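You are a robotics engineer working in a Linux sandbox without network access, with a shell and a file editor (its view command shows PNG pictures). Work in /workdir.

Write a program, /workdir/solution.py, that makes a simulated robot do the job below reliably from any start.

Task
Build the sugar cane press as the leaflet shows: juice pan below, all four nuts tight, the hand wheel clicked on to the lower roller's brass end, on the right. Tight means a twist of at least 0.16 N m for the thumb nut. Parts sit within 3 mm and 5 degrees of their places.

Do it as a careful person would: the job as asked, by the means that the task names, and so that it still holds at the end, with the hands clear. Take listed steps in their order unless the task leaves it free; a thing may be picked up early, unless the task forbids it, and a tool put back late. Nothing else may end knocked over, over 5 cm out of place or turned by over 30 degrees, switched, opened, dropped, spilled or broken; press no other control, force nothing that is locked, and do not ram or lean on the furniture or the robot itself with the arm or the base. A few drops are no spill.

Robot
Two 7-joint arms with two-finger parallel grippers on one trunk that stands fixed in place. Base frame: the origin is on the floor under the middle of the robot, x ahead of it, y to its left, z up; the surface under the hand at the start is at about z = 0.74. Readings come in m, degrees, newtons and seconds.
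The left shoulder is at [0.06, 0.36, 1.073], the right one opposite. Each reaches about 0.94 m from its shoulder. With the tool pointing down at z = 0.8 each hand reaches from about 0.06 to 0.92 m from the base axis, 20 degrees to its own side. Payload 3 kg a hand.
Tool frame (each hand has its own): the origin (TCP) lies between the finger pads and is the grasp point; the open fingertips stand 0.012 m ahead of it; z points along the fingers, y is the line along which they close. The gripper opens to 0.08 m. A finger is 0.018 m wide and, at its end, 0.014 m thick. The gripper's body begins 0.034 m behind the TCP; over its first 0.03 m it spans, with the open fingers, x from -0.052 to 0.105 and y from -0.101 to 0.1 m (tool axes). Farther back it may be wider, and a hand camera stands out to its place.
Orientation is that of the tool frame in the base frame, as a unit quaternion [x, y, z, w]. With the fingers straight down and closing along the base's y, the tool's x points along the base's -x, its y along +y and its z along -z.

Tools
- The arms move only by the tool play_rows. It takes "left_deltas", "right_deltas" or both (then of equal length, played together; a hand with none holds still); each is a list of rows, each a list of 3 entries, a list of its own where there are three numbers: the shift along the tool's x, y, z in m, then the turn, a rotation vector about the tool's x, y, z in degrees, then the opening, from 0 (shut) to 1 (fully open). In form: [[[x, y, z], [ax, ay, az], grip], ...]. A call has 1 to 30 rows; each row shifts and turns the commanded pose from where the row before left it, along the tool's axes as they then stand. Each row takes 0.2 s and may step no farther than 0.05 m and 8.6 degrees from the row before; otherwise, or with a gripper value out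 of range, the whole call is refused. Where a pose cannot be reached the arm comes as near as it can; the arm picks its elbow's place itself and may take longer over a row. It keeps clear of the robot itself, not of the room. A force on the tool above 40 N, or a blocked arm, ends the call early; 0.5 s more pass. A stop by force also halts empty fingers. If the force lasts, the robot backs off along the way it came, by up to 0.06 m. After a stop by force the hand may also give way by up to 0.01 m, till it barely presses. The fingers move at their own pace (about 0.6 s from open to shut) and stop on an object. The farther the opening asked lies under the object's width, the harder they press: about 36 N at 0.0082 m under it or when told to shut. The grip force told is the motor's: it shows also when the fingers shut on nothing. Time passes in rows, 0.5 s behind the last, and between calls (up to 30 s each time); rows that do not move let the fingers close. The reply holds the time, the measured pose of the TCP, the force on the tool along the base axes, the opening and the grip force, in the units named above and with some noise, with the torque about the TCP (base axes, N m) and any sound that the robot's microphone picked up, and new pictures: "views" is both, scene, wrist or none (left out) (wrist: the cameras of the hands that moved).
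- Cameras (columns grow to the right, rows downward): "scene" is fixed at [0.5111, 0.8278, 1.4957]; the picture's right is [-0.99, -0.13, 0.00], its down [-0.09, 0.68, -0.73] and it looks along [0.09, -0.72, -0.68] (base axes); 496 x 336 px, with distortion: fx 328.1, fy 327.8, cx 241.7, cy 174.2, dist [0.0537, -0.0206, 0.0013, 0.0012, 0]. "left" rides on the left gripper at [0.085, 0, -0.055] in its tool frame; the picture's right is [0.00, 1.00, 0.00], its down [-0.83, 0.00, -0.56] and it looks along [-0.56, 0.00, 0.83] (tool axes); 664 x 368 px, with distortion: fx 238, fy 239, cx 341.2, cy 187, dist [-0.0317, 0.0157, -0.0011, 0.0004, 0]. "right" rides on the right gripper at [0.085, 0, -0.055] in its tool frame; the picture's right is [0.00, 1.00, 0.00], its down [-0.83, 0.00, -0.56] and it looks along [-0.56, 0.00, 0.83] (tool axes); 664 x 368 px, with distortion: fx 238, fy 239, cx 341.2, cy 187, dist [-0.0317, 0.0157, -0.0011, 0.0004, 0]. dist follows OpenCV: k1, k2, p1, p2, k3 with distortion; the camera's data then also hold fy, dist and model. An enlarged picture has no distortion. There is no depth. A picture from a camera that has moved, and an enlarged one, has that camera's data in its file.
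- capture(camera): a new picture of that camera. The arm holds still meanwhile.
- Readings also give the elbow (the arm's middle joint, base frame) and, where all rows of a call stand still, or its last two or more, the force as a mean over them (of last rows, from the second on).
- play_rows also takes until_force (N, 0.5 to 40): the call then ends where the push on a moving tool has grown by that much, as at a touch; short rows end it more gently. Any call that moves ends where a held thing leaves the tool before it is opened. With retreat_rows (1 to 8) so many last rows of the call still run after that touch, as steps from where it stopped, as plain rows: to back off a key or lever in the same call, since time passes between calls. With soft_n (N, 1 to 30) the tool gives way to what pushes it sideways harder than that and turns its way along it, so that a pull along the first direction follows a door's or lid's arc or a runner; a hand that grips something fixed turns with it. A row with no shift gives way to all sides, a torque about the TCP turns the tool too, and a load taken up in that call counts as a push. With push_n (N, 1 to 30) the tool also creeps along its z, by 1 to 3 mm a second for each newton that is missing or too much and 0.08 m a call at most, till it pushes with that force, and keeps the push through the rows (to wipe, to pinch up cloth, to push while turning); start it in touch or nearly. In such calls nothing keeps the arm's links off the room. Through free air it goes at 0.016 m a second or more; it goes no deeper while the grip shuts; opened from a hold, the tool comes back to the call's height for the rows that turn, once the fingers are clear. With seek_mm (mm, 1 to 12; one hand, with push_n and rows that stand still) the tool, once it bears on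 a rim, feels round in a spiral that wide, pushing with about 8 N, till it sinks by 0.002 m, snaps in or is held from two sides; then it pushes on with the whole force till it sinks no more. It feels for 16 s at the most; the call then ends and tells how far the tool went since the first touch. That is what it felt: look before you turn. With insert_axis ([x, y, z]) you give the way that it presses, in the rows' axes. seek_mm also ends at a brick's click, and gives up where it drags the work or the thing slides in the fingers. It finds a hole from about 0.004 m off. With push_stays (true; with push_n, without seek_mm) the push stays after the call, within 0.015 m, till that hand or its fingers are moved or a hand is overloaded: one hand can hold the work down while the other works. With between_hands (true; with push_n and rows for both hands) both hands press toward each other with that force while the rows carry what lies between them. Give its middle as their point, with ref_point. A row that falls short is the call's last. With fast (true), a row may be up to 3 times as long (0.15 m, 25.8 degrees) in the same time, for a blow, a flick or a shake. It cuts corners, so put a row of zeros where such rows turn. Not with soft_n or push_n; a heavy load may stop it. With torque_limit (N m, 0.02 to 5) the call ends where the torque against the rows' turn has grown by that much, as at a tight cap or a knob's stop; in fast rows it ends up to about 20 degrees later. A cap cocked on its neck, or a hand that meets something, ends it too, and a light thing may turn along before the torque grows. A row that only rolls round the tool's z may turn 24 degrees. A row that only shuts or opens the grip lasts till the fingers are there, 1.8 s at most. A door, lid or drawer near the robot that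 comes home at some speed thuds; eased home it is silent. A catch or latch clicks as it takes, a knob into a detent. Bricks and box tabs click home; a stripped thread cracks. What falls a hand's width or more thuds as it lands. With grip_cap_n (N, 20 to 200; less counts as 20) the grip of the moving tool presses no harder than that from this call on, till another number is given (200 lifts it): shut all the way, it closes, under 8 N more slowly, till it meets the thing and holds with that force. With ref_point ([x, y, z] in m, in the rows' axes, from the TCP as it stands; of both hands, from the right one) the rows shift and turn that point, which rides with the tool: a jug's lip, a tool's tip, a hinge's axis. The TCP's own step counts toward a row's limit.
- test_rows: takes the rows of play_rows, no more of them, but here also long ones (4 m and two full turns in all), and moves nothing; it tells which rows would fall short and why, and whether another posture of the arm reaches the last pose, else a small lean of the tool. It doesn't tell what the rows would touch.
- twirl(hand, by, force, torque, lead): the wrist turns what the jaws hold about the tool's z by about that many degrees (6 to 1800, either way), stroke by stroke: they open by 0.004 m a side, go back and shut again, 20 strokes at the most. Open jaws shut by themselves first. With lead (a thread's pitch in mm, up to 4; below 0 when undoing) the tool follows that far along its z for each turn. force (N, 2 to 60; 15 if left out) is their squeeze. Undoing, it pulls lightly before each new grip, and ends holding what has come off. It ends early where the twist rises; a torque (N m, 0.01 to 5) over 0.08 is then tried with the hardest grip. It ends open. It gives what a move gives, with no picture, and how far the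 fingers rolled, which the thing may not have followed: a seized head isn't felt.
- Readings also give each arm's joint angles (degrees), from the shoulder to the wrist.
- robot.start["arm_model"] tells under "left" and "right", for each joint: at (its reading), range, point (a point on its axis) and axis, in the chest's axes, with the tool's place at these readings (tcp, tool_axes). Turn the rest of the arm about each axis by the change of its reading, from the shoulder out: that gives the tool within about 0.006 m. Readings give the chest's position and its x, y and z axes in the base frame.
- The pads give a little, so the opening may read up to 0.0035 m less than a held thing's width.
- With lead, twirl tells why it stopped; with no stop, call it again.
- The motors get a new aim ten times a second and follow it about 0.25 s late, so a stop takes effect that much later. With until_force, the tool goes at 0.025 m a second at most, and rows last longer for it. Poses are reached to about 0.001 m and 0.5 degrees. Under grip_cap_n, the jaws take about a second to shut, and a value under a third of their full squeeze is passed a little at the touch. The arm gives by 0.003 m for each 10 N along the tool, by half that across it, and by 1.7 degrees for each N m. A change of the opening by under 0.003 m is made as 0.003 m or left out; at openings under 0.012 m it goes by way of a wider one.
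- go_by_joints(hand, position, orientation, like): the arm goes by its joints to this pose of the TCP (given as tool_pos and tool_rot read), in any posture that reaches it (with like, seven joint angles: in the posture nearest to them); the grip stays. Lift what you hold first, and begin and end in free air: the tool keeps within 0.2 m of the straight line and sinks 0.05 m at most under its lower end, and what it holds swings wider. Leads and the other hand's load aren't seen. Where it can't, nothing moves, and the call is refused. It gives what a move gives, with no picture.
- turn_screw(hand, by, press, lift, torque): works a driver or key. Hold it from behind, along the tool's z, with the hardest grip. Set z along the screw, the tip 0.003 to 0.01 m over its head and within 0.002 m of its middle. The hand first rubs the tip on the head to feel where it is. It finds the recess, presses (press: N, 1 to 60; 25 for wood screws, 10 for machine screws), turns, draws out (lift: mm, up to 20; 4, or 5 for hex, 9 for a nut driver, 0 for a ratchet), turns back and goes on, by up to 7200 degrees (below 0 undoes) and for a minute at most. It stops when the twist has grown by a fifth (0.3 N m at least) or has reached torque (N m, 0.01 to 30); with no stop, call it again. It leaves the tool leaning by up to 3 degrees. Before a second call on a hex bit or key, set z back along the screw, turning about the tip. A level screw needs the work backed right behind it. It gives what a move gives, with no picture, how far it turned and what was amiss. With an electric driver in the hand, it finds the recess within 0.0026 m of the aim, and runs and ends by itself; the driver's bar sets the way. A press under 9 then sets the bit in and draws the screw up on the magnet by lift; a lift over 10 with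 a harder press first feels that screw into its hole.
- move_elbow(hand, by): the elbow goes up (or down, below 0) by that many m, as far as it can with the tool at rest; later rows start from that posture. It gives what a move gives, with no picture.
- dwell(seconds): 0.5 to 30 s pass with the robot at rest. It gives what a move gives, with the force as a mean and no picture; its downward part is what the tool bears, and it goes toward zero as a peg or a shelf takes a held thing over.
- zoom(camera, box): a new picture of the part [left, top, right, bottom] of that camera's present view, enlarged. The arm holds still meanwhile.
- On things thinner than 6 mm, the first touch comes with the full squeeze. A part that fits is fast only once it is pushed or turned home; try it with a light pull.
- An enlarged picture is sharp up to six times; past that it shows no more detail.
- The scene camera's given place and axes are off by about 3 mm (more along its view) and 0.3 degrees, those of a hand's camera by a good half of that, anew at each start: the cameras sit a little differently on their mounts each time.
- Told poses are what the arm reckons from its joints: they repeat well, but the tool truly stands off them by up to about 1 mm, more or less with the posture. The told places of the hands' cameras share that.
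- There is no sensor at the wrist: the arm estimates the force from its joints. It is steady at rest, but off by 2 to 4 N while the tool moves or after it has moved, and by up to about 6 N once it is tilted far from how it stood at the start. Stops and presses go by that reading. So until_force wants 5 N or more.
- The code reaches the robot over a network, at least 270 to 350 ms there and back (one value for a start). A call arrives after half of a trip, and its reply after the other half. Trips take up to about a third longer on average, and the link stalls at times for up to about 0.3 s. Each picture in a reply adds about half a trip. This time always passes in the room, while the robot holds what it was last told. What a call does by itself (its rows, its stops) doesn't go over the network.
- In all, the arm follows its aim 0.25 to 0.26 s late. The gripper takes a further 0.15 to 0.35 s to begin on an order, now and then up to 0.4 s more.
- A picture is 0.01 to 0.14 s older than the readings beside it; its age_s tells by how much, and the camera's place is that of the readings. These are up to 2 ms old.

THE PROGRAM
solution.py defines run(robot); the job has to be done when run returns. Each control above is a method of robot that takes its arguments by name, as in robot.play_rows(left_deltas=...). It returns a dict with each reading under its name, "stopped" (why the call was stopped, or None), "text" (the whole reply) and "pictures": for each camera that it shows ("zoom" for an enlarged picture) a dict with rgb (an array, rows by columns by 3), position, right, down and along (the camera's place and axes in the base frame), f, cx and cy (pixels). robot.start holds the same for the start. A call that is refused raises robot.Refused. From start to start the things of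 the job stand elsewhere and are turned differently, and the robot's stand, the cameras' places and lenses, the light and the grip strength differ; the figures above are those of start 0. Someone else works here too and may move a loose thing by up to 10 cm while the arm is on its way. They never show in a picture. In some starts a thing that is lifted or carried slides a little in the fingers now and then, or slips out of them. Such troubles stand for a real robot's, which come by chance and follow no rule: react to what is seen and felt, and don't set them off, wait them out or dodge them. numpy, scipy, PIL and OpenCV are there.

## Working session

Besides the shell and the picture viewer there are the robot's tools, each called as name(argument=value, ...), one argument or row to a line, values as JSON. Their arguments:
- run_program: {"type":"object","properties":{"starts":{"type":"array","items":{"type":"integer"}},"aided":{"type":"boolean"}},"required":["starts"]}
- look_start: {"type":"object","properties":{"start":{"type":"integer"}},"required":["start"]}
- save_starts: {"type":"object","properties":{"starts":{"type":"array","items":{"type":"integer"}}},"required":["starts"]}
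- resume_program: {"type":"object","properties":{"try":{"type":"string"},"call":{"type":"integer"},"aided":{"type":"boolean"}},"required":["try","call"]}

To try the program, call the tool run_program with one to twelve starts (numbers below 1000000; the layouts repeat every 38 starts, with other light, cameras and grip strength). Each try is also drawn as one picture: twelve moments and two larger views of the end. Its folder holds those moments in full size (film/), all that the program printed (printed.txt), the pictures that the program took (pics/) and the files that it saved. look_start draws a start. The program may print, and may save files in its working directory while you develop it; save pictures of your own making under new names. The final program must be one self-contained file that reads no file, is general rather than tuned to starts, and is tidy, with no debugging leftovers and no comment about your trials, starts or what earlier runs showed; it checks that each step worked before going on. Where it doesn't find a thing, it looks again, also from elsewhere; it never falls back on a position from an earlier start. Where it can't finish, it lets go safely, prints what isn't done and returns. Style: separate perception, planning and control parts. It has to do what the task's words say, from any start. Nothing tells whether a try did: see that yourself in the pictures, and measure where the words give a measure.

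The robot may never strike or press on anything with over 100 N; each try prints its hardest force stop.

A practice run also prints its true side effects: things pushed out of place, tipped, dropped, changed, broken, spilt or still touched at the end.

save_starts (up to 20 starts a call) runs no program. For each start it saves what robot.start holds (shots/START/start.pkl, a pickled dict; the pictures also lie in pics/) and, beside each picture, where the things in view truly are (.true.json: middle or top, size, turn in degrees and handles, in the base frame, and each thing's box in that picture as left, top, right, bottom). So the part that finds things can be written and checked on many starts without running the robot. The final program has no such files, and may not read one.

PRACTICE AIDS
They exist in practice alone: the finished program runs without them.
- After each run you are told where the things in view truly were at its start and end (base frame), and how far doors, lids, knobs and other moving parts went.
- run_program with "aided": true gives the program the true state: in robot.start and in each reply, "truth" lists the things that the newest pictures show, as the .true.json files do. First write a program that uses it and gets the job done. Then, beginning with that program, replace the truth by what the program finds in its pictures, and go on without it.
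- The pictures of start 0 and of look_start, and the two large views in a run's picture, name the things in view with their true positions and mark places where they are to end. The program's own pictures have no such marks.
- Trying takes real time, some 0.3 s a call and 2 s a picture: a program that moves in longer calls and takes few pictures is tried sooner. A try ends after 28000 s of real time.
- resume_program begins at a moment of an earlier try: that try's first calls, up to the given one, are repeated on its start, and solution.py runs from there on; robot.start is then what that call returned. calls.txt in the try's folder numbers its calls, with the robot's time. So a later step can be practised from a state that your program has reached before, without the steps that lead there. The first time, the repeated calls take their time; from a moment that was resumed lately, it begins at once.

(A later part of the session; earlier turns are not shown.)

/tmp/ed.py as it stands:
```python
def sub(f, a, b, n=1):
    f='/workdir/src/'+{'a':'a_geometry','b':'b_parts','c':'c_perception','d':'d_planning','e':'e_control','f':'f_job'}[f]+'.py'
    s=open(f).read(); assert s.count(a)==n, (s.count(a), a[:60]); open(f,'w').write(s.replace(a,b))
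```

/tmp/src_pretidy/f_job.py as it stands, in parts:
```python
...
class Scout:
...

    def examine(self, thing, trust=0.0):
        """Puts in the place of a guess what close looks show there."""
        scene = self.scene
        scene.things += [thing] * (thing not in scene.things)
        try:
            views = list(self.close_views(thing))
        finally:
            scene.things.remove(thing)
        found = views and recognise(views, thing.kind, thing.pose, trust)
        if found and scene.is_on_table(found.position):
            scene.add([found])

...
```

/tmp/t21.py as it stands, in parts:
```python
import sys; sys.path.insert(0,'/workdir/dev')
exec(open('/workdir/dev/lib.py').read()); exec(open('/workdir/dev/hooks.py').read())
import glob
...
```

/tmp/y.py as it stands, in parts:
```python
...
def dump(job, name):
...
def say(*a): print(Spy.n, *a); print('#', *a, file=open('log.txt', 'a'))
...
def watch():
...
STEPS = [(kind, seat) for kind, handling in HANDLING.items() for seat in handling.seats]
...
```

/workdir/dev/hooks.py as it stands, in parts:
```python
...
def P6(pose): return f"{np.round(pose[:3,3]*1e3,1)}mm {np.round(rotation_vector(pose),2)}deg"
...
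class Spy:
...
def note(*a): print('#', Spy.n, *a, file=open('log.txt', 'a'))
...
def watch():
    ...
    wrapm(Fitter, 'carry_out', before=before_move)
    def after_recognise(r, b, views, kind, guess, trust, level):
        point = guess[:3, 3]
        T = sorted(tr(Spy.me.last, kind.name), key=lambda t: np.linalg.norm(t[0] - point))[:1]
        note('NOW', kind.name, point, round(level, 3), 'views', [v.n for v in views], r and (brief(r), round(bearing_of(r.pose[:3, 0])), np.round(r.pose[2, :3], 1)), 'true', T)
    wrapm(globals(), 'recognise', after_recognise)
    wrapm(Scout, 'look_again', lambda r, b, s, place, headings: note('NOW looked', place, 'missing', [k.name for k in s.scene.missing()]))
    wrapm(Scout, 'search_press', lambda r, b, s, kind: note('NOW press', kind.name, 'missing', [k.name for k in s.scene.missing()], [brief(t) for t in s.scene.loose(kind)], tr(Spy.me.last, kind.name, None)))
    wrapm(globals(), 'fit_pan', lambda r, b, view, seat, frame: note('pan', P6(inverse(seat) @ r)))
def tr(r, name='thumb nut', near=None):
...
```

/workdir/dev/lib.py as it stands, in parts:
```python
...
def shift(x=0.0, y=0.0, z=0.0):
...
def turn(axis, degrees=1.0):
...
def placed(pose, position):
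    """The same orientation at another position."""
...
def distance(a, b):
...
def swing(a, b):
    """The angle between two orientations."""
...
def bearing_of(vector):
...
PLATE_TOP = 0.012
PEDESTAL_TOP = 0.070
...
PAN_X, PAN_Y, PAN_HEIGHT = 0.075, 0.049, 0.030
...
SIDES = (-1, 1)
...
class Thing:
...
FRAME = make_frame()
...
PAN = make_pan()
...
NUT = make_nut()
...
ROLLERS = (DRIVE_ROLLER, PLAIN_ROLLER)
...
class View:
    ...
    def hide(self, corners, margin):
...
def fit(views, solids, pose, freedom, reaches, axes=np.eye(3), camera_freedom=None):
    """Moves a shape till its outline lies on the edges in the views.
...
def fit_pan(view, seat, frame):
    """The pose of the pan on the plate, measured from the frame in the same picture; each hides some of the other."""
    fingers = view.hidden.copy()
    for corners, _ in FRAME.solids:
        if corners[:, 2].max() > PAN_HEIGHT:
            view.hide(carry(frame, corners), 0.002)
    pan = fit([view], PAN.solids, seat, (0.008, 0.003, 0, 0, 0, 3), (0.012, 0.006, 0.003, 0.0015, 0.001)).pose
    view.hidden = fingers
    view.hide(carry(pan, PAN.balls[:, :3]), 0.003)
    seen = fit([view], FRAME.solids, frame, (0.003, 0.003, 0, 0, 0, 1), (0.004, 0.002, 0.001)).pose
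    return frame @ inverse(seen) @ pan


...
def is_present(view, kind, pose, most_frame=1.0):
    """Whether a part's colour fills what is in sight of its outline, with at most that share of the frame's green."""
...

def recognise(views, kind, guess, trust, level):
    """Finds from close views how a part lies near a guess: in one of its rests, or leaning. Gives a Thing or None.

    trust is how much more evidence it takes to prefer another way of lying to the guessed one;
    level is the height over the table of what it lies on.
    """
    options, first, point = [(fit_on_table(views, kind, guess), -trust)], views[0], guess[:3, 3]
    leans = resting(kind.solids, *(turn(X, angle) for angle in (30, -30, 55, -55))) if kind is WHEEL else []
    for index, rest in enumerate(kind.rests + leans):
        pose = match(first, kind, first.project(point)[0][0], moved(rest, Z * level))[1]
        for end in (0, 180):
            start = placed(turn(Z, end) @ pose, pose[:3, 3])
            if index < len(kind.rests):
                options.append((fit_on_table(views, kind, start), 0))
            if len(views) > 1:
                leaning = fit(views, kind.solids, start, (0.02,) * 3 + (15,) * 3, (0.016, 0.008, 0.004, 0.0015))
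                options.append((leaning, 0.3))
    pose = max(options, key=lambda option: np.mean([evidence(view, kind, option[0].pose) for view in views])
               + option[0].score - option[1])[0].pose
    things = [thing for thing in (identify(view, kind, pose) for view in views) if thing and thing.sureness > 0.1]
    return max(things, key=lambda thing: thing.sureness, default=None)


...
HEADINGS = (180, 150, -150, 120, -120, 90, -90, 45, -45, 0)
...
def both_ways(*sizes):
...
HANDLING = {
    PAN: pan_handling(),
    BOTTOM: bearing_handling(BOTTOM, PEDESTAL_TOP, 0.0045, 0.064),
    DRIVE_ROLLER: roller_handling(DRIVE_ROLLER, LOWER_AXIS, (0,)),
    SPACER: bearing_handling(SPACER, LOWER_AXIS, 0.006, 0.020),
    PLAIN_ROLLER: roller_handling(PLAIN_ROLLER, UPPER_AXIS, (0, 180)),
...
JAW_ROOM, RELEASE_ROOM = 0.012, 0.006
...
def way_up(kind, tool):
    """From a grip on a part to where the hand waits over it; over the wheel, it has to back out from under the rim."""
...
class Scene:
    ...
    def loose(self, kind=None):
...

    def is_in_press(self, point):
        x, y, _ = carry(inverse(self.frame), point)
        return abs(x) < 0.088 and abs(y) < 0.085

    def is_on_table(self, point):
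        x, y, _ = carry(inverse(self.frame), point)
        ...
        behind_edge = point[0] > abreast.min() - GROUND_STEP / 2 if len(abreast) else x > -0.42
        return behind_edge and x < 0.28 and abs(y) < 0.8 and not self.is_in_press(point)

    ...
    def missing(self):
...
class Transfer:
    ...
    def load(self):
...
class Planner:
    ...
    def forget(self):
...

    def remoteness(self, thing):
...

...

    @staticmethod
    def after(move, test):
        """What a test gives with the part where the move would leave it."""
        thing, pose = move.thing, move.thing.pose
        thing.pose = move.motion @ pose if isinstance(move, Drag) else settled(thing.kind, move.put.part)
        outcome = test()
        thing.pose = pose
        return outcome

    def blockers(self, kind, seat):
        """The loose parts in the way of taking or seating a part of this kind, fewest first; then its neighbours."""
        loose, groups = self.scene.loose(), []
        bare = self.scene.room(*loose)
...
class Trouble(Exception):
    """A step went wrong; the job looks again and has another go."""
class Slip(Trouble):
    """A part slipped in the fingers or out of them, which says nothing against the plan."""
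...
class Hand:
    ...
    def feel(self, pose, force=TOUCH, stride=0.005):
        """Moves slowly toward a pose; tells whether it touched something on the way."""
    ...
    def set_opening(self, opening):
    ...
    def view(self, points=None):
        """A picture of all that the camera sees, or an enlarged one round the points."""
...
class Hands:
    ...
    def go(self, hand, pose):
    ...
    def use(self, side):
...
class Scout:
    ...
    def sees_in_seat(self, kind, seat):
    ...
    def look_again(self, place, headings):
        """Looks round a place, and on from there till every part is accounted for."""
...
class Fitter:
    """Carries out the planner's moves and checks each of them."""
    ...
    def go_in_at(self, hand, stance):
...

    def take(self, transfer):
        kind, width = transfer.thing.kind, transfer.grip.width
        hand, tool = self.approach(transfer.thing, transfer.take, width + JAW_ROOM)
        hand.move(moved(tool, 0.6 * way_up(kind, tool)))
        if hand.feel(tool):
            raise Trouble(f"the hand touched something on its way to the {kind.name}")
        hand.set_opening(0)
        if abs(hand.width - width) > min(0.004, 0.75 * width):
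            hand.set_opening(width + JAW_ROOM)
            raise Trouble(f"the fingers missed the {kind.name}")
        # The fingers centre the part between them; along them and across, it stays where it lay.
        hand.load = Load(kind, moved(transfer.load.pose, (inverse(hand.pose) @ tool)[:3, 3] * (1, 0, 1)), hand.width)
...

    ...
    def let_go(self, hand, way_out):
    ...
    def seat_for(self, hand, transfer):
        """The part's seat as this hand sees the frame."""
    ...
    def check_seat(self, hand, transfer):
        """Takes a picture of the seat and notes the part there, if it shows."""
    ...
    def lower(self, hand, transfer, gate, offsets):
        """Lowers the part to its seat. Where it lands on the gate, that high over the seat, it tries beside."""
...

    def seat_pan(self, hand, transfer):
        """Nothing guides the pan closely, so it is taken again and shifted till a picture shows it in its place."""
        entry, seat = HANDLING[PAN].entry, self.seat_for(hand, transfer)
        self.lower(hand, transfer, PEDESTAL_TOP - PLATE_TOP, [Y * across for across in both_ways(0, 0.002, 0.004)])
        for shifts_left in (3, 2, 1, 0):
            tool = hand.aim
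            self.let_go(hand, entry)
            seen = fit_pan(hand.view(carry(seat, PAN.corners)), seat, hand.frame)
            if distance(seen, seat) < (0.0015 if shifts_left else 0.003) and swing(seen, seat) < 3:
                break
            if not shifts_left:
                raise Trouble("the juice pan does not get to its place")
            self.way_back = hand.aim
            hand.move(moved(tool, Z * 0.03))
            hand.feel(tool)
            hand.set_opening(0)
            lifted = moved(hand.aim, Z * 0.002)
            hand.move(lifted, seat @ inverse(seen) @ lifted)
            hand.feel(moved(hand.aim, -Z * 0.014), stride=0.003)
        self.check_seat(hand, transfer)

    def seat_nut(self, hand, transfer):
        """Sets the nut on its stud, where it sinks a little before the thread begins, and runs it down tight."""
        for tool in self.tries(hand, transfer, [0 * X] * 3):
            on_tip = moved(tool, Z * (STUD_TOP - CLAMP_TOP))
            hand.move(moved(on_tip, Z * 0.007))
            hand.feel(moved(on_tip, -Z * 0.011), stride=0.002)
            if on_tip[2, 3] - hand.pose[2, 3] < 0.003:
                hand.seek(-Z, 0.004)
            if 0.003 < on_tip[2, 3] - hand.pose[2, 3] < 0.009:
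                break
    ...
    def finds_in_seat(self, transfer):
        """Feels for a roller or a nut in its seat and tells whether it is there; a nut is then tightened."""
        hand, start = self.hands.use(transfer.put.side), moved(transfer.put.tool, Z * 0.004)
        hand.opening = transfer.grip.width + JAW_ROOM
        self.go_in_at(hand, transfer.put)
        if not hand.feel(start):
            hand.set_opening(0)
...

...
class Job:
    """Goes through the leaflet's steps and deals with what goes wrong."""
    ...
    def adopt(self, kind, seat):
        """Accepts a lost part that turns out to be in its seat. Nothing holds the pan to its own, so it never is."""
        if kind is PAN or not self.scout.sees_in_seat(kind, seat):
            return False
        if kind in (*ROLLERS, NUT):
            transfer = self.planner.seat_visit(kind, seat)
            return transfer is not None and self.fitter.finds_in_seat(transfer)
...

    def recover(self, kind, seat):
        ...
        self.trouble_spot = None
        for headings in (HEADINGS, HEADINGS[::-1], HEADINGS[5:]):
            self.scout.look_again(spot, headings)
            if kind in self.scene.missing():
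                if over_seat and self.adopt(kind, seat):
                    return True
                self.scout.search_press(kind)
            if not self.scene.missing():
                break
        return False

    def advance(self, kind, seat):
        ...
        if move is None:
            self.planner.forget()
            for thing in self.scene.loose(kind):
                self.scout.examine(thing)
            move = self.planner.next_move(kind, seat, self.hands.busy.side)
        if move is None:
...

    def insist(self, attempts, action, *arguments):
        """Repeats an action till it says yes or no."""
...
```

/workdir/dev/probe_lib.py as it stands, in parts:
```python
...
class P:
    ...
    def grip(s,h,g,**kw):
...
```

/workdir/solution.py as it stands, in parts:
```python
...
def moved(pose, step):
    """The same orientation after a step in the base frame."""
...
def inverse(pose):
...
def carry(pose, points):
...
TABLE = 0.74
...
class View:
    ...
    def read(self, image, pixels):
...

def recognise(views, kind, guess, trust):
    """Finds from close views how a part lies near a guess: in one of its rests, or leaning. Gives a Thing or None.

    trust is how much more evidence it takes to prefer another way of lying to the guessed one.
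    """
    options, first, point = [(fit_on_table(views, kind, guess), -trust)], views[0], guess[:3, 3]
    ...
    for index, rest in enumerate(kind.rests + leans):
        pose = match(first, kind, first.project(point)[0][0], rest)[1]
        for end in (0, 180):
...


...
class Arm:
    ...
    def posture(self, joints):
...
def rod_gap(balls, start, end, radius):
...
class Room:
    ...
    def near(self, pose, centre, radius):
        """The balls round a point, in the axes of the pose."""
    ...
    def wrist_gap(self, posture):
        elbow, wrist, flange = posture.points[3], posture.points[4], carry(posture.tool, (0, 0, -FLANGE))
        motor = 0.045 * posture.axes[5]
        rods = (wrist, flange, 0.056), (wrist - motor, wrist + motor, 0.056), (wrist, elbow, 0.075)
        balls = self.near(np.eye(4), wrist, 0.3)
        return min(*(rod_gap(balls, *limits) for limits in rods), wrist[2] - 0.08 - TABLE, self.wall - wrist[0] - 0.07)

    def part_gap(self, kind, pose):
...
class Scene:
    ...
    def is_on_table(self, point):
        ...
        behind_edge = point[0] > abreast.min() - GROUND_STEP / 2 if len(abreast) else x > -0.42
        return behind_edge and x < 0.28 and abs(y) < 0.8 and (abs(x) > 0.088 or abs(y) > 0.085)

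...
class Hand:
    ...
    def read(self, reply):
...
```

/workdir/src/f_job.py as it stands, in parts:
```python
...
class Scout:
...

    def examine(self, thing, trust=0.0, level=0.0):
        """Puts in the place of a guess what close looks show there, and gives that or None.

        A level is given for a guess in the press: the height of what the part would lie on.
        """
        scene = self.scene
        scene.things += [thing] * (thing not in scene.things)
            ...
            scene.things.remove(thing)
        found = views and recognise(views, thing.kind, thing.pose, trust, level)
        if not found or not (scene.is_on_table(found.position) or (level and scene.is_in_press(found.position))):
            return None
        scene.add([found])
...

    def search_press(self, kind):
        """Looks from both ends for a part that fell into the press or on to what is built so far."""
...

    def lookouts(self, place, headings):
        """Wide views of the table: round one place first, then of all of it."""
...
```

```bash
cd /workdir && cat > /tmp/e1.py <<'EOF'
exec(open('/tmp/ed.py').read())
import re
# wrist
sub('d', '''        motor = 0.045 * posture.axes[5]
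        rods = (wrist, flange, 0.056), (wrist - motor, wrist + motor, 0.056), (wrist, elbow, 0.075)
        balls = self.near(np.eye(4), wrist, 0.3)
        return min(*(rod_gap(balls, *limits) for limits in rods), wrist[2] - 0.08 - TABLE, self.wall - wrist[0] - 0.07)
''','''        motor, housing = wrist - 0.045 * posture.axes[5], wrist + 0.08 * posture.axes[5]
        rods = (wrist, flange, 0.056), (motor, housing, 0.056), (housing, elbow, 0.056), (wrist, elbow, 0.075)
        balls = self.near(np.eye(4), wrist, 0.3)
        return min(*(rod_gap(balls, *limits) for limits in rods),
                   min(wrist[2], housing[2]) - 0.08 - TABLE, self.wall - wrist[0] - 0.07)
''')
# no search in the press
s=open('src/f_job.py').read()
a=s.index('    def search_press('); b=s.index('    def lookouts(')
open('src/f_job.py','w').write(s[:a]+s[b:])
sub('f', '''    def examine(self, thing, trust=0.0, level=0.0):
        """Puts in the place of a guess what close looks show there, and gives that or None.

        A level is given for a guess in the press: the height of what the part would lie on.
        """
''','''    def examine(self, thing, trust=0.0):
        """Puts in the place of a guess what close looks show there, and gives that or None."""
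''')
sub('f', '''thing.pose, trust, level)
        if not found or not (scene.is_on_table(found.position) or (level and scene.is_in_press(found.position))):
''','''thing.pose, trust)
        if not found or not scene.is_on_table(found.position):
''')
sub('c','def recognise(views, kind, guess, trust, level):','def recognise(views, kind, guess, trust):')
sub('c','''to the guessed one;
    level is the height over the table of what it lies on.
''','''to the guessed one.
''')
sub('c','moved(rest, Z * level))[1]','rest)[1]')
sub('d','''    def is_in_press(self, point):
        x, y, _ = carry(inverse(self.frame), point)
        return abs(x) < 0.088 and abs(y) < 0.085

''','')
sub('d','and not self.is_in_press(point)','and (abs(x) > 0.088 or abs(y) > 0.085)')
h=open('dev/hooks.py').read()
h=h.replace('guess, trust, level):','guess, trust):').replace("point, round(level, 3), 'views'","point, 'views'")
h=re.sub(r"    wrapm\(Scout, 'search_press'.*\n",'',h)
open('dev/hooks.py','w').write(h)
EOF
python /tmp/e1.py && dev/build.sh && cp dev/solution_v2.py solution.py && export OMP_NUM_THREADS=1 && python /tmp/t21.py | grep -E "frame|axis6" ; grep -h "DROP" runs/040_*/log.txt | grep -A1 "DROP juice" | grep -v '^--' | cut -c1-200; cat dev/all.sh; cd dev; (nohup bash all.sh t_plan2.py > /tmp/all_v3.txt 2>&1 &)
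```

```text
    frame 0.03 -0.001
    frame 0.03 -0.002
    frame 0.03 -0.005
axis6 [-0.2536  0.9674  0.0029] tips (third, axis6, forearm) [[0.0491 0.1054 0.0103]
axis6 [-0.2809  0.9597 -0.0168] tips (third, axis6, forearm) [[0.0444 0.1114 0.0112]
axis6 [-0.3282  0.9254 -0.19  ] tips (third, axis6, forearm) [[0.0283 0.1166 0.0255]
# 49 DROP juice pan [-0.016  -0.0035  0.2223]
# 52 DROPPED [([0.733, -0.011, 0.771], -90.0, 3)] frame [ 0.7566 -0.0115  0.74  ]
# 54 DROP juice pan [0.0187 0.0003 0.1398]
# 57 DROPPED [([0.679, -0.01, 0.771], 90.0, 3)] frame [ 0.6572 -0.009   0.74  ]
# 54 DROP juice pan [-0.0096  0.0004  0.0998]
# 57 DROPPED [([0.698, 0.088, 0.771], -90.0, 3)] frame [0.7073 0.09   0.74  ]
# 53 DROP juice pan [ 0.0118 -0.0043  0.2232]
# 56 DROPPED [([0.715, 0.039, 0.771], 90.0, 3)] frame [0.707  0.0392 0.74  ]
# 54 DROP juice pan [-0.0178 -0.0006  0.133 ]
# 57 DROPPED [([0.684, 0.04, 0.771], 90.0, 3)] frame [0.7067 0.0402 0.74  ]
# 78 DROP juice pan [-0.0119 -0.0008  0.0787]
# 81 DROPPED [([0.643, 0.089, 0.771], 90.0, 3)] frame [0.6565 0.0896 0.74  ]
# 68 DROP juice pan [0.0104 0.0001 0.0691]
# 71 DROPPED [([0.768, -0.009, 0.771], -90.0, 3)] frame [ 0.7581 -0.0094  0.74  ]
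# 55 DROP juice pan [-0.0059 -0.0054  0.2224]
# 58 DROPPED [([0.566, 0.088, 0.771], -90.0, 3)] frame [0.5562 0.0907 0.74  ]
# 67 DROP juice pan [-0.0177 -0.0002  0.0985]
# 70 DROPPED [([0.637, 0.14, 0.771], -90.0, 3)] frame [0.6567 0.1404 0.74  ]
# 54 DROP juice pan [ 0.0077 -0.0019  0.2203]
# 57 DROPPED [([0.572, 0.189, 0.771], 90.0, 3)] frame [0.5584 0.1895 0.74  ]
#!/bin/bash
# all.sh script [layouts]
export OMP_NUM_THREADS=1; s=$1; shift; l=(${@:-$(seq 0 37)}); a=(); b=(); for i in "${!l[@]}"; do if ((i%2)); then a+=(${l[i]}); else b+=(${l[i]}); fi; done
(python $s ${a[@]} > /tmp/p0.txt 2>&1 & python $s ${b[@]} > /tmp/p1.txt 2>&1; wait); cat /tmp/p0.txt /tmp/p1.txt
```

```bash
cd /workdir && cat dev/t_pan2.py; cat dev/vw.py; ls runs | grep -E "^0(39|40)" | tr '\n' ' '; ls runs/039_start212 | head; grep -n "pan" runs/040_start301/log.txt | head -20 | cut -c1-220
```

```text
from t_pan import *
import lib,cv2
E=[]
for d,m,V,seat,true in cases():
    if '162' in d: continue
    tab=PIC.table(d)
    for n,p,r in m:
        v=[v for v in V if v['n']==int(n)][-1]
        T=[t for t in v['truth'] or [] if 'pan' in t['name']][0]
        p_=dict(v['pic']); p_['rgb']=np.array(Image.open(tab[int(n)]).convert('RGB'))
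        def mk(): return View(p_,*v['args'])
        frame=shift(*seat[:2],TABLE); S=shift(*seat)
        pan=fit_pan(mk(),S,frame); E.append((pan[:2,3]-seat[:2])*1e3-(np.array(T["centre"][:2])-true)*1e3); continue
        w=mk(); w.hide(carry(pan,PAN.balls[:,:3]),0.003)
        f=fit([w],FRAME.solids,frame,(0.003,0.003,0,0,0,1),(0.004,0.002,0.001))
        w=mk(); w.hide(carry(pan,PAN.balls[:,:3]),0.003)
        g=fit([w],FRAME.solids,frame,(0.003,0.003,0.002,0,0,1),(0.004,0.002,0.001))
        t=(np.array(T['centre'][:2])-true)*1e3
        a=(pan[:2,3]-seat[:2])*1e3; b=(pan[:2,3]-f.pose[:2,3])*1e3
        print(d[-12:],t,'abs err',a-t,'rel err',b-t,'frame err',(f.pose[:2,3]-true)*1e3,round(f.score,2),(g.pose[:3,3]-[*true,TABLE])*1e3,'cam',(w.pose[:3,3]-frame[:3,3])*1e3)
        E.append([*(a-t),*(b-t)])
print(np.mean(E,0).round(2).tolist(),np.std(E,0).round(2).tolist())
from dt import *
import pickle, pic, functools
KINDS={k.name:k for k in LOOSE_KINDS}
@functools.lru_cache(None)
def _run(run):
    R='/workdir/runs/'+run; return pic.table(R),{v['n']:v for v in pickle.load(open(R+'/views.pkl','rb'))}
def numbers(run): return list(_run(run)[1])
def getview(run,n):
    T,V=_run(run); v=V[n]; rgb=cv2.imread(T[n])[:,:,::-1].copy()
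    view=View({**v['pic'],'rgb':rgb},*v['args']); view.rgb=rgb; view.truth=v['truth']; view.n=n; return view
def true(view,kind,near):
    T=sorted([t for t in view.truth or [] if t['name']==kind.name],key=lambda t:np.linalg.norm(np.subtract(t['centre'],near)))
    return T and (T[0]['centre'],T[0]['yaw'],T[0]['tilt'])
039_start212 039_start213 039_start214 039_start215 039_start216 039_start217 039_start218 039_start232 039_start238 039_start246 039_start248 039_start249 040_start300 040_start301 040_start302 040_start303 040_start304 040_start305 040_start306 040_start307 040_start309 040_start310 040_start311 040_start312 calls.txt
film
film.png
pics
printed.txt
solution.py
23:# 43 take right juice pan [ 0.6886 -0.3832  0.755 ] to SEAT [ 0.6572 -0.009   0.767 ] 0.3 1.0 cpu 12
32:# 54 DROP juice pan [0.0187 0.0003 0.1398]
42:# 70 NOW juice pan [ 0.3737 -0.3785  0.755 ] 0.0 views [67, 70] None true [([0.679, -0.01, 0.771], 90.0, 3)]
45:# 76 NOW juice pan [ 0.3757 -0.3749  0.755 ] 0.0 views [73, 76] None true [([0.679, -0.01, 0.771], 90.0, 3)]
50:# 86 NOW juice pan [ 0.3505 -0.3734  0.755 ] 0.0 views [83, 86] None true [([0.679, -0.01, 0.771], 90.0, 3)]
56:# 99 NOW juice pan [ 0.9035 -0.269   0.755 ] 0.0 views [96, 99] (('jui', 0.901, -0.261, 0.755, 1.0, 0.14), -180, array([0., 0., 1.])) true [([0.679, -0.01, 0.771], 90.0, 3)]
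60:# 105 NOW juice pan [ 0.901 -0.261  0.755] 0.0 views [102, 105] None true [([0.679, -0.01, 0.771], 90.0, 3)]
61:# 105 installed False juice pan cpu 18 true [([0.679, -0.01, 0.771], 90.0, 3)] [ 0.6572 -0.009   0.767 ]
63:# left over ['juice pan']
```

```bash
cd /workdir && cat > /tmp/e2.py <<'EOF'
exec(open('/tmp/ed.py').read())
sub('c','''    """The pose of the pan on the plate, measured from the frame in the same picture; each hides some of the other."""
    fingers = view.hidden.copy()
    for corners, _ in FRAME.solids:
        if corners[:, 2].max() > PAN_HEIGHT:
            view.hide(carry(frame, corners), 0.002)
    pan = fit([view], PAN.solids, seat, (0.008, 0.003, 0, 0, 0, 3), (0.012, 0.006, 0.003, 0.0015, 0.001)).pose
    view.hidden = fingers
''','''    """The pose of the pan on the plate, or None. Away from its seat, it rides with one end on a rib.

    It is measured from the frame in the same picture; each of the two hides some of the other.
    """
    fingers = view.hidden.copy()
    for corners, _ in FRAME.solids:
        if corners[:, 2].max() > PAN_HEIGHT:
            view.hide(carry(frame, corners), 0.002)
    starts = [seat] + [seat @ shift(end * off, 0, 0.004) @ turn(Y, -3 * end) for end in SIDES for off in (0.013, 0.028)]
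    fits = [fit([view], PAN.solids, start, (0.008, 0.003, 0, 0, 0, 3), (0.012, 0.006, 0.003, 0.0015, 0.001))
            for start in starts]
    pan = max(fits[:1] + [other for other in fits[1:] if distance(other.pose, seat) > 0.007],
              key=lambda option: option.score).pose
    if not is_present(view, PAN, pan):
        return None
    view.hidden = fingers
''')
sub('f','''    def seat_pan(self, hand, transfer):
        """Nothing guides the pan closely, so it is taken again and shifted till a picture shows it in its place."""
        entry, seat = HANDLING[PAN].entry, self.seat_for(hand, transfer)
        self.lower(hand, transfer, PEDESTAL_TOP - PLATE_TOP, [Y * across for across in both_ways(0, 0.002, 0.004)])
        for shifts_left in (3, 2, 1, 0):
            tool = hand.aim
            self.let_go(hand, entry)
            seen = fit_pan(hand.view(carry(seat, PAN.corners)), seat, hand.frame)
            if distance(seen, seat) < (0.0015 if shifts_left else 0.003) and swing(seen, seat) < 3:
                break
            if not shifts_left:
                raise Trouble("the juice pan does not get to its place")
            self.way_back = hand.aim
            hand.move(moved(tool, Z * 0.03))
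            hand.feel(tool)
            hand.set_opening(0)
            lifted = moved(hand.aim, Z * 0.002)
            hand.move(lifted, seat @ inverse(seen) @ lifted)
            hand.feel(moved(hand.aim, -Z * 0.014), stride=0.003)
        self.check_seat(hand, transfer)
''','''    def seat_pan(self, hand, transfer):
        self.lower(hand, transfer, PEDESTAL_TOP - PLATE_TOP, [Y * across for across in both_ways(0, 0.002, 0.004)])
        self.let_go(hand, HANDLING[PAN].entry)
        if not self.centres_pan(hand, transfer):
            raise Trouble("the juice pan did not stay in the press")

    def centres_pan(self, hand, transfer):
        """Nothing guides the pan closely, so it is taken again and shifted till a picture shows it in its place.

        Tells whether the pan is in the press at all.
        """
        seat = self.seat_for(hand, transfer)
        for shifts in range(5):
            seen = fit_pan(hand.view(carry(seat, PAN.corners) + Z * 0.004), seat, hand.frame)
            if seen is None:
                return False
            if distance(seen, seat) < (0.0015 if shifts < 3 else 0.0025) and swing(seen, seat) < 3:
                self.scene.things.append(Thing(PAN, transfer.put.part, seated=True))
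                return True
            level = placed(seat @ turn(Z, bearing_of((inverse(seat) @ seen)[:3, 0])), seen[:3, 3])
            tool = placed(level @ transfer.grip.pose, (seen @ transfer.grip.pose)[:3, 3])
            self.way_back, hand.opening = hand.aim, transfer.grip.width + JAW_ROOM
            hand.move(moved(tool, HANDLING[PAN].entry), moved(tool, Z * 0.035))
            self.grasp(hand, tool, PAN, transfer.grip.width)
            lifted = moved(hand.aim, Z * 0.002)
            hand.move(lifted, placed(seat, (*seat[:2, 3], level[2, 3])) @ inverse(level) @ lifted, stride=0.01)
            hand.feel(moved(hand.aim, -Z * 0.02), stride=0.003)
            self.let_go(hand, HANDLING[PAN].entry)
        raise Trouble("the juice pan does not get to its place")
''')
sub('f','''    def take(self, transfer):
''','''    @staticmethod
    def grasp(hand, tool, kind, width):
        """Goes the last bit of the way to a part and shuts the fingers on it."""
        if hand.feel(tool):
            raise Trouble(f"the hand touched something on its way to the {kind.name}")
        hand.set_opening(0)
        if abs(hand.width - width) > min(0.004, 0.75 * width):
            hand.set_opening(width + JAW_ROOM)
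            raise Trouble(f"the fingers missed the {kind.name}")

    def take(self, transfer):
''')
sub('f','''        hand.move(moved(tool, 0.6 * way_up(kind, tool)))
        if hand.feel(tool):
            raise Trouble(f"the hand touched something on its way to the {kind.name}")
        hand.set_opening(0)
        if abs(hand.width - width) > min(0.004, 0.75 * width):
            hand.set_opening(width + JAW_ROOM)
            raise Trouble(f"the fingers missed the {kind.name}")
''','''        hand.move(moved(tool, 0.6 * way_up(kind, tool)))
        self.grasp(hand, tool, kind, width)
''')
sub('f','''        """Feels for a roller or a nut in its seat and tells whether it is there; a nut is then tightened."""
        hand, start = self.hands.use(transfer.put.side), moved(transfer.put.tool, Z * 0.004)
        hand.opening = transfer.grip.width + JAW_ROOM
        self.go_in_at(hand, transfer.put)
''','''        """Tells whether the pan, a roller or a nut is at its seat; the pan is then centred and a nut tightened."""
        hand, start = self.hands.use(transfer.put.side), moved(transfer.put.tool, Z * 0.004)
        hand.opening = transfer.grip.width + JAW_ROOM
        self.go_in_at(hand, transfer.put)
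        if transfer.thing.kind is PAN:
            return self.centres_pan(hand, transfer)
''')
sub('f','''        """Accepts a lost part that turns out to be in its seat. Nothing holds the pan to its own, so it never is."""
        if kind is PAN or not self.scout.sees_in_seat(kind, seat):
            return False
        if kind in (*ROLLERS, NUT):
''','''        """Accepts a lost part that turns out to be in its seat."""
        if kind not in self.scene.missing() or not (kind is PAN or self.scout.sees_in_seat(kind, seat)):
            return False
        if kind in (PAN, *ROLLERS, NUT):
''')
sub('f','''        for headings in (HEADINGS, HEADINGS[::-1], HEADINGS[5:]):
            self.scout.look_again(spot, headings)
            if kind in self.scene.missing():
                if over_seat and self.adopt(kind, seat):
                    return True
                self.scout.search_press(kind)
            if not self.scene.missing():
                break
        return False
''','''        if kind is PAN and over_seat and self.adopt(kind, seat):
            return True
        for headings in (HEADINGS, HEADINGS[::-1], HEADINGS[5:]):
            self.scout.look_again(spot, headings)
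            if not self.scene.missing():
                break
            if (over_seat or kind is PAN) and self.adopt(kind, seat):
                return True
        return False
''')
sub('f','''            self.planner.forget()
            for thing in self.scene.loose(kind):
                self.scout.examine(thing)
            move = ''','''            self.planner.forget()
            if not all([self.scout.examine(thing) for thing in self.scene.loose(kind)]):
                raise Trouble(f"the {kind.name} is not where it was")
            move = ''')
h=open('dev/hooks.py').read()
h=h.replace("note('pan', P6(inverse(seat) @ r))","note('pan', r is not None and P6(inverse(seat) @ r), r is not None and r[:3, 3], 'true', tr(Spy.me.last, 'juice pan'), 'seat', seat[:3, 3])")
open('dev/hooks.py','w').write(h)
EOF
python /tmp/e2.py && python dev/wrap.py; cat dev/t_pan.py | head -40
```

```text
# pan in its seat: what the picture gave against the truth
import sys,pickle,glob,os,re
from lib import *
import pic as PIC
from PIL import Image
np.set_printoptions(precision=1,suppress=True,linewidth=200)
def cases():
  for d in sorted(glob.glob('/workdir/runs/03[045]_start*')):
    L=open(d+'/log.txt').read() if os.path.exists(d+'/log.txt') else ''
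    m=re.findall(r'# (\d+) pan \[(.*?)\]mm \[(.*?)\]',L)
    if not m or not os.path.exists(d+'/views.pkl'): continue
    V=pickle.load(open(d+'/views.pkl','rb'))
    seat=np.array([float(x) for x in re.findall(r'juice pan .*? to SEAT \[(.*?)\]',L)[-1].split()])
    pts={tuple(t['centre']) for v in V[-3:] for t in (v['truth'] or []) if ('nut' in t['name'] and abs(t['centre'][2]-.923)<.002) or ('bearing' in t['name'] and t['centre'][2]>.81)}
    est=[]
    for p in pts:
        dx,dy=p[0]-seat[0],p[1]-seat[1]
        est.append((p[0]-(np.sign(dx)*.03 if p[2]>.92 else 0),p[1]-np.sign(dy)*(.062 if p[2]>.92 else .0627)))
    if not est: continue
    yield d,m,V,seat,np.mean(est,axis=0)
if __name__=='__main__':
  for d,m,V,seat,true in cases():
    for n,p,r in m:
        v=[v for v in V if v['n']==int(n)][-1]
        T=[t for t in v['truth'] or [] if 'pan' in t['name']]
        right=np.array(v['pic']['right'])
        print(d[-12:],n,'seen',np.array(p.split(),float)[:2],np.array(r.split(),float)[2],'| true-frame',(np.array(T[0]['centre'][:2])-true)*1e3 if T else None,T and T[0]['yaw'],'seat-frame',(seat[:2]-true)*1e3,'closing',right[:2])
```

```bash
cd /workdir && cat > /tmp/e3.py <<'EOF'
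exec(open('/tmp/ed.py').read())
sub('f','''        self.let_go(hand, HANDLING[PAN].entry)
        if not self.centres_pan(hand, transfer):
''','''        tool = hand.aim
        self.let_go(hand, HANDLING[PAN].entry)
        if not self.centres_pan(hand, transfer, tool):
''')
sub('f','''    def centres_pan(self, hand, transfer):
        """Nothing guides the pan closely, so it is taken again and shifted till a picture shows it in its place.

        Tells whether the pan is in the press at all.
        """
        seat = self.seat_for(hand, transfer)
''','''    def centres_pan(self, hand, transfer, tool):
        """Nothing guides the pan closely, so it is taken again and shifted till a picture shows it in its place.

        Near its seat, it is taken at the tool pose in which it was let go. Tells whether it is in the press at all.
        """
        seat, entry, grip = self.seat_for(hand, transfer), HANDLING[PAN].entry, transfer.grip
''')
sub('f','''            level = placed(seat @ turn(Z, bearing_of((inverse(seat) @ seen)[:3, 0])), seen[:3, 3])
            tool = placed(level @ transfer.grip.pose, (seen @ transfer.grip.pose)[:3, 3])
            self.way_back, hand.opening = hand.aim, transfer.grip.width + JAW_ROOM
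            hand.move(moved(tool, HANDLING[PAN].entry), moved(tool, Z * 0.035))
            self.grasp(hand, tool, PAN, transfer.grip.width)
            lifted = moved(hand.aim, Z * 0.002)
            hand.move(lifted, placed(seat, (*seat[:2, 3], level[2, 3])) @ inverse(level) @ lifted, stride=0.01)
            hand.feel(moved(hand.aim, -Z * 0.02), stride=0.003)
            self.let_go(hand, HANDLING[PAN].entry)
''','''            error = inverse(seat) @ seen
            level = seat @ shift(*error[:2, 3]) @ turn(Z, bearing_of(error[:3, 0]))
            if distance(seen, seat) > 0.005:
                tool = placed(level @ grip.pose, (seen @ grip.pose)[:3, 3])
            self.way_back, hand.opening = hand.aim, grip.width + JAW_ROOM
            hand.move(moved(tool, entry), moved(tool, Z * 0.035))
            self.grasp(hand, tool, PAN, grip.width)
            lifted = moved(hand.aim, Z * 0.002)
            hand.move(lifted, seat @ inverse(level) @ lifted, stride=0.01)
            hand.feel(moved(hand.aim, -Z * 0.02), stride=0.003)
            tool = hand.aim
            self.let_go(hand, entry)
''')
sub('f','return self.centres_pan(hand, transfer)\n','return self.centres_pan(hand, transfer, transfer.put.tool)\n')
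EOF
python /tmp/e3.py && python dev/wrap.py; cat > dev/probe_pan.py <<'EOF'
def run(robot):
    watch(); spy = Spy(robot)
    rng = np.random.default_rng(int(robot.start['pictures']['scene']['rgb'].astype(np.int64).sum()))
    old = Fitter.tries; now = {'drop': rng.random() < 0.85}
    def tries(self, hand, transfer, offsets):
        kind = hand.load.kind
        if now.pop('drop', None):
            self.go_in_at(hand, transfer.put)
            pose = hand.aim
            if rng.random() < 0.6:
                hand.move(moved(pose, -Z * rng.uniform(0.06, 0.15))); hand.move(moved(hand.aim, X * rng.uniform(-0.03, 0.03)))
            else:
                goal = self.scene.frame[:3, 3] + rng.uniform(-1, 1, 3) * (0.035, 0.008, 0)
                hand.move(moved(pose, (goal - (pose @ hand.load.pose)[:3, 3]) * (1, 1, 0) + Z * 0.005))
            note('DROP', kind.name, (hand.pose @ hand.load.pose)[:3, 3] - self.scene.frame[:3, 3])
            hand.load = None; hand.set_opening(hand.width + 0.008); hand.set_opening(0)
            hand.view(); note('DROPPED', tr(spy.last, kind.name), 'frame', self.scene.frame[:3, 3])
            raise Slip('dropped on purpose')
        yield from old(self, hand, transfer, offsets)
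    Fitter.tries = tries
    try:
        job = Job(spy); job.insist(3, job.survey); left = []
        for kind, seat in STEPS[:3]:
            if not job.insist(6, job.advance, kind, seat):
                left.append(kind.name)
                break
            job.planner.forget()
        job.insist(3, job.withdraw); say('left over', left)
    finally: pickle.dump(Spy.views, open('views.pkl', 'wb'))
EOF
cat dev/hooks.py dev/probe_pan.py > /tmp/y.py; dev/build.sh /tmp/y.py; cd dev; OMP_NUM_THREADS=1 python t_pan2.py; sed -n '/^def fit_pan/,/^def confirm/p' lib.py
```

```text
[0.14, 0.03] [0.44, 0.56]
def fit_pan(view, seat, frame):
    """The pose of the pan on the plate, or None. Away from its seat, it rides with one end on a rib.

    It is measured from the frame in the same picture; each of the two hides some of the other.
    """
    fingers = view.hidden.copy()
    for corners, _ in FRAME.solids:
        if corners[:, 2].max() > PAN_HEIGHT:
            view.hide(carry(frame, corners), 0.002)
    starts = [seat] + [seat @ shift(end * off, 0, 0.004) @ turn(Y, -3 * end) for end in SIDES for off in (0.013, 0.028)]
    fits = [fit([view], PAN.solids, start, (0.008, 0.003, 0, 0, 0, 3), (0.012, 0.006, 0.003, 0.0015, 0.001))
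            for start in starts]
    pan = max(fits[:1] + [other for other in fits[1:] if distance(other.pose, seat) > 0.007],
              key=lambda option: option.score).pose
    if not is_present(view, PAN, pan):
        return None
    view.hidden = fingers
    view.hide(carry(pan, PAN.balls[:, :3]), 0.003)
    seen = fit([view], FRAME.solids, frame, (0.003, 0.003, 0, 0, 0, 1), (0.004, 0.002, 0.001)).pose
    return frame @ inverse(seen) @ pan


def confirm(view, kind, pose):
```

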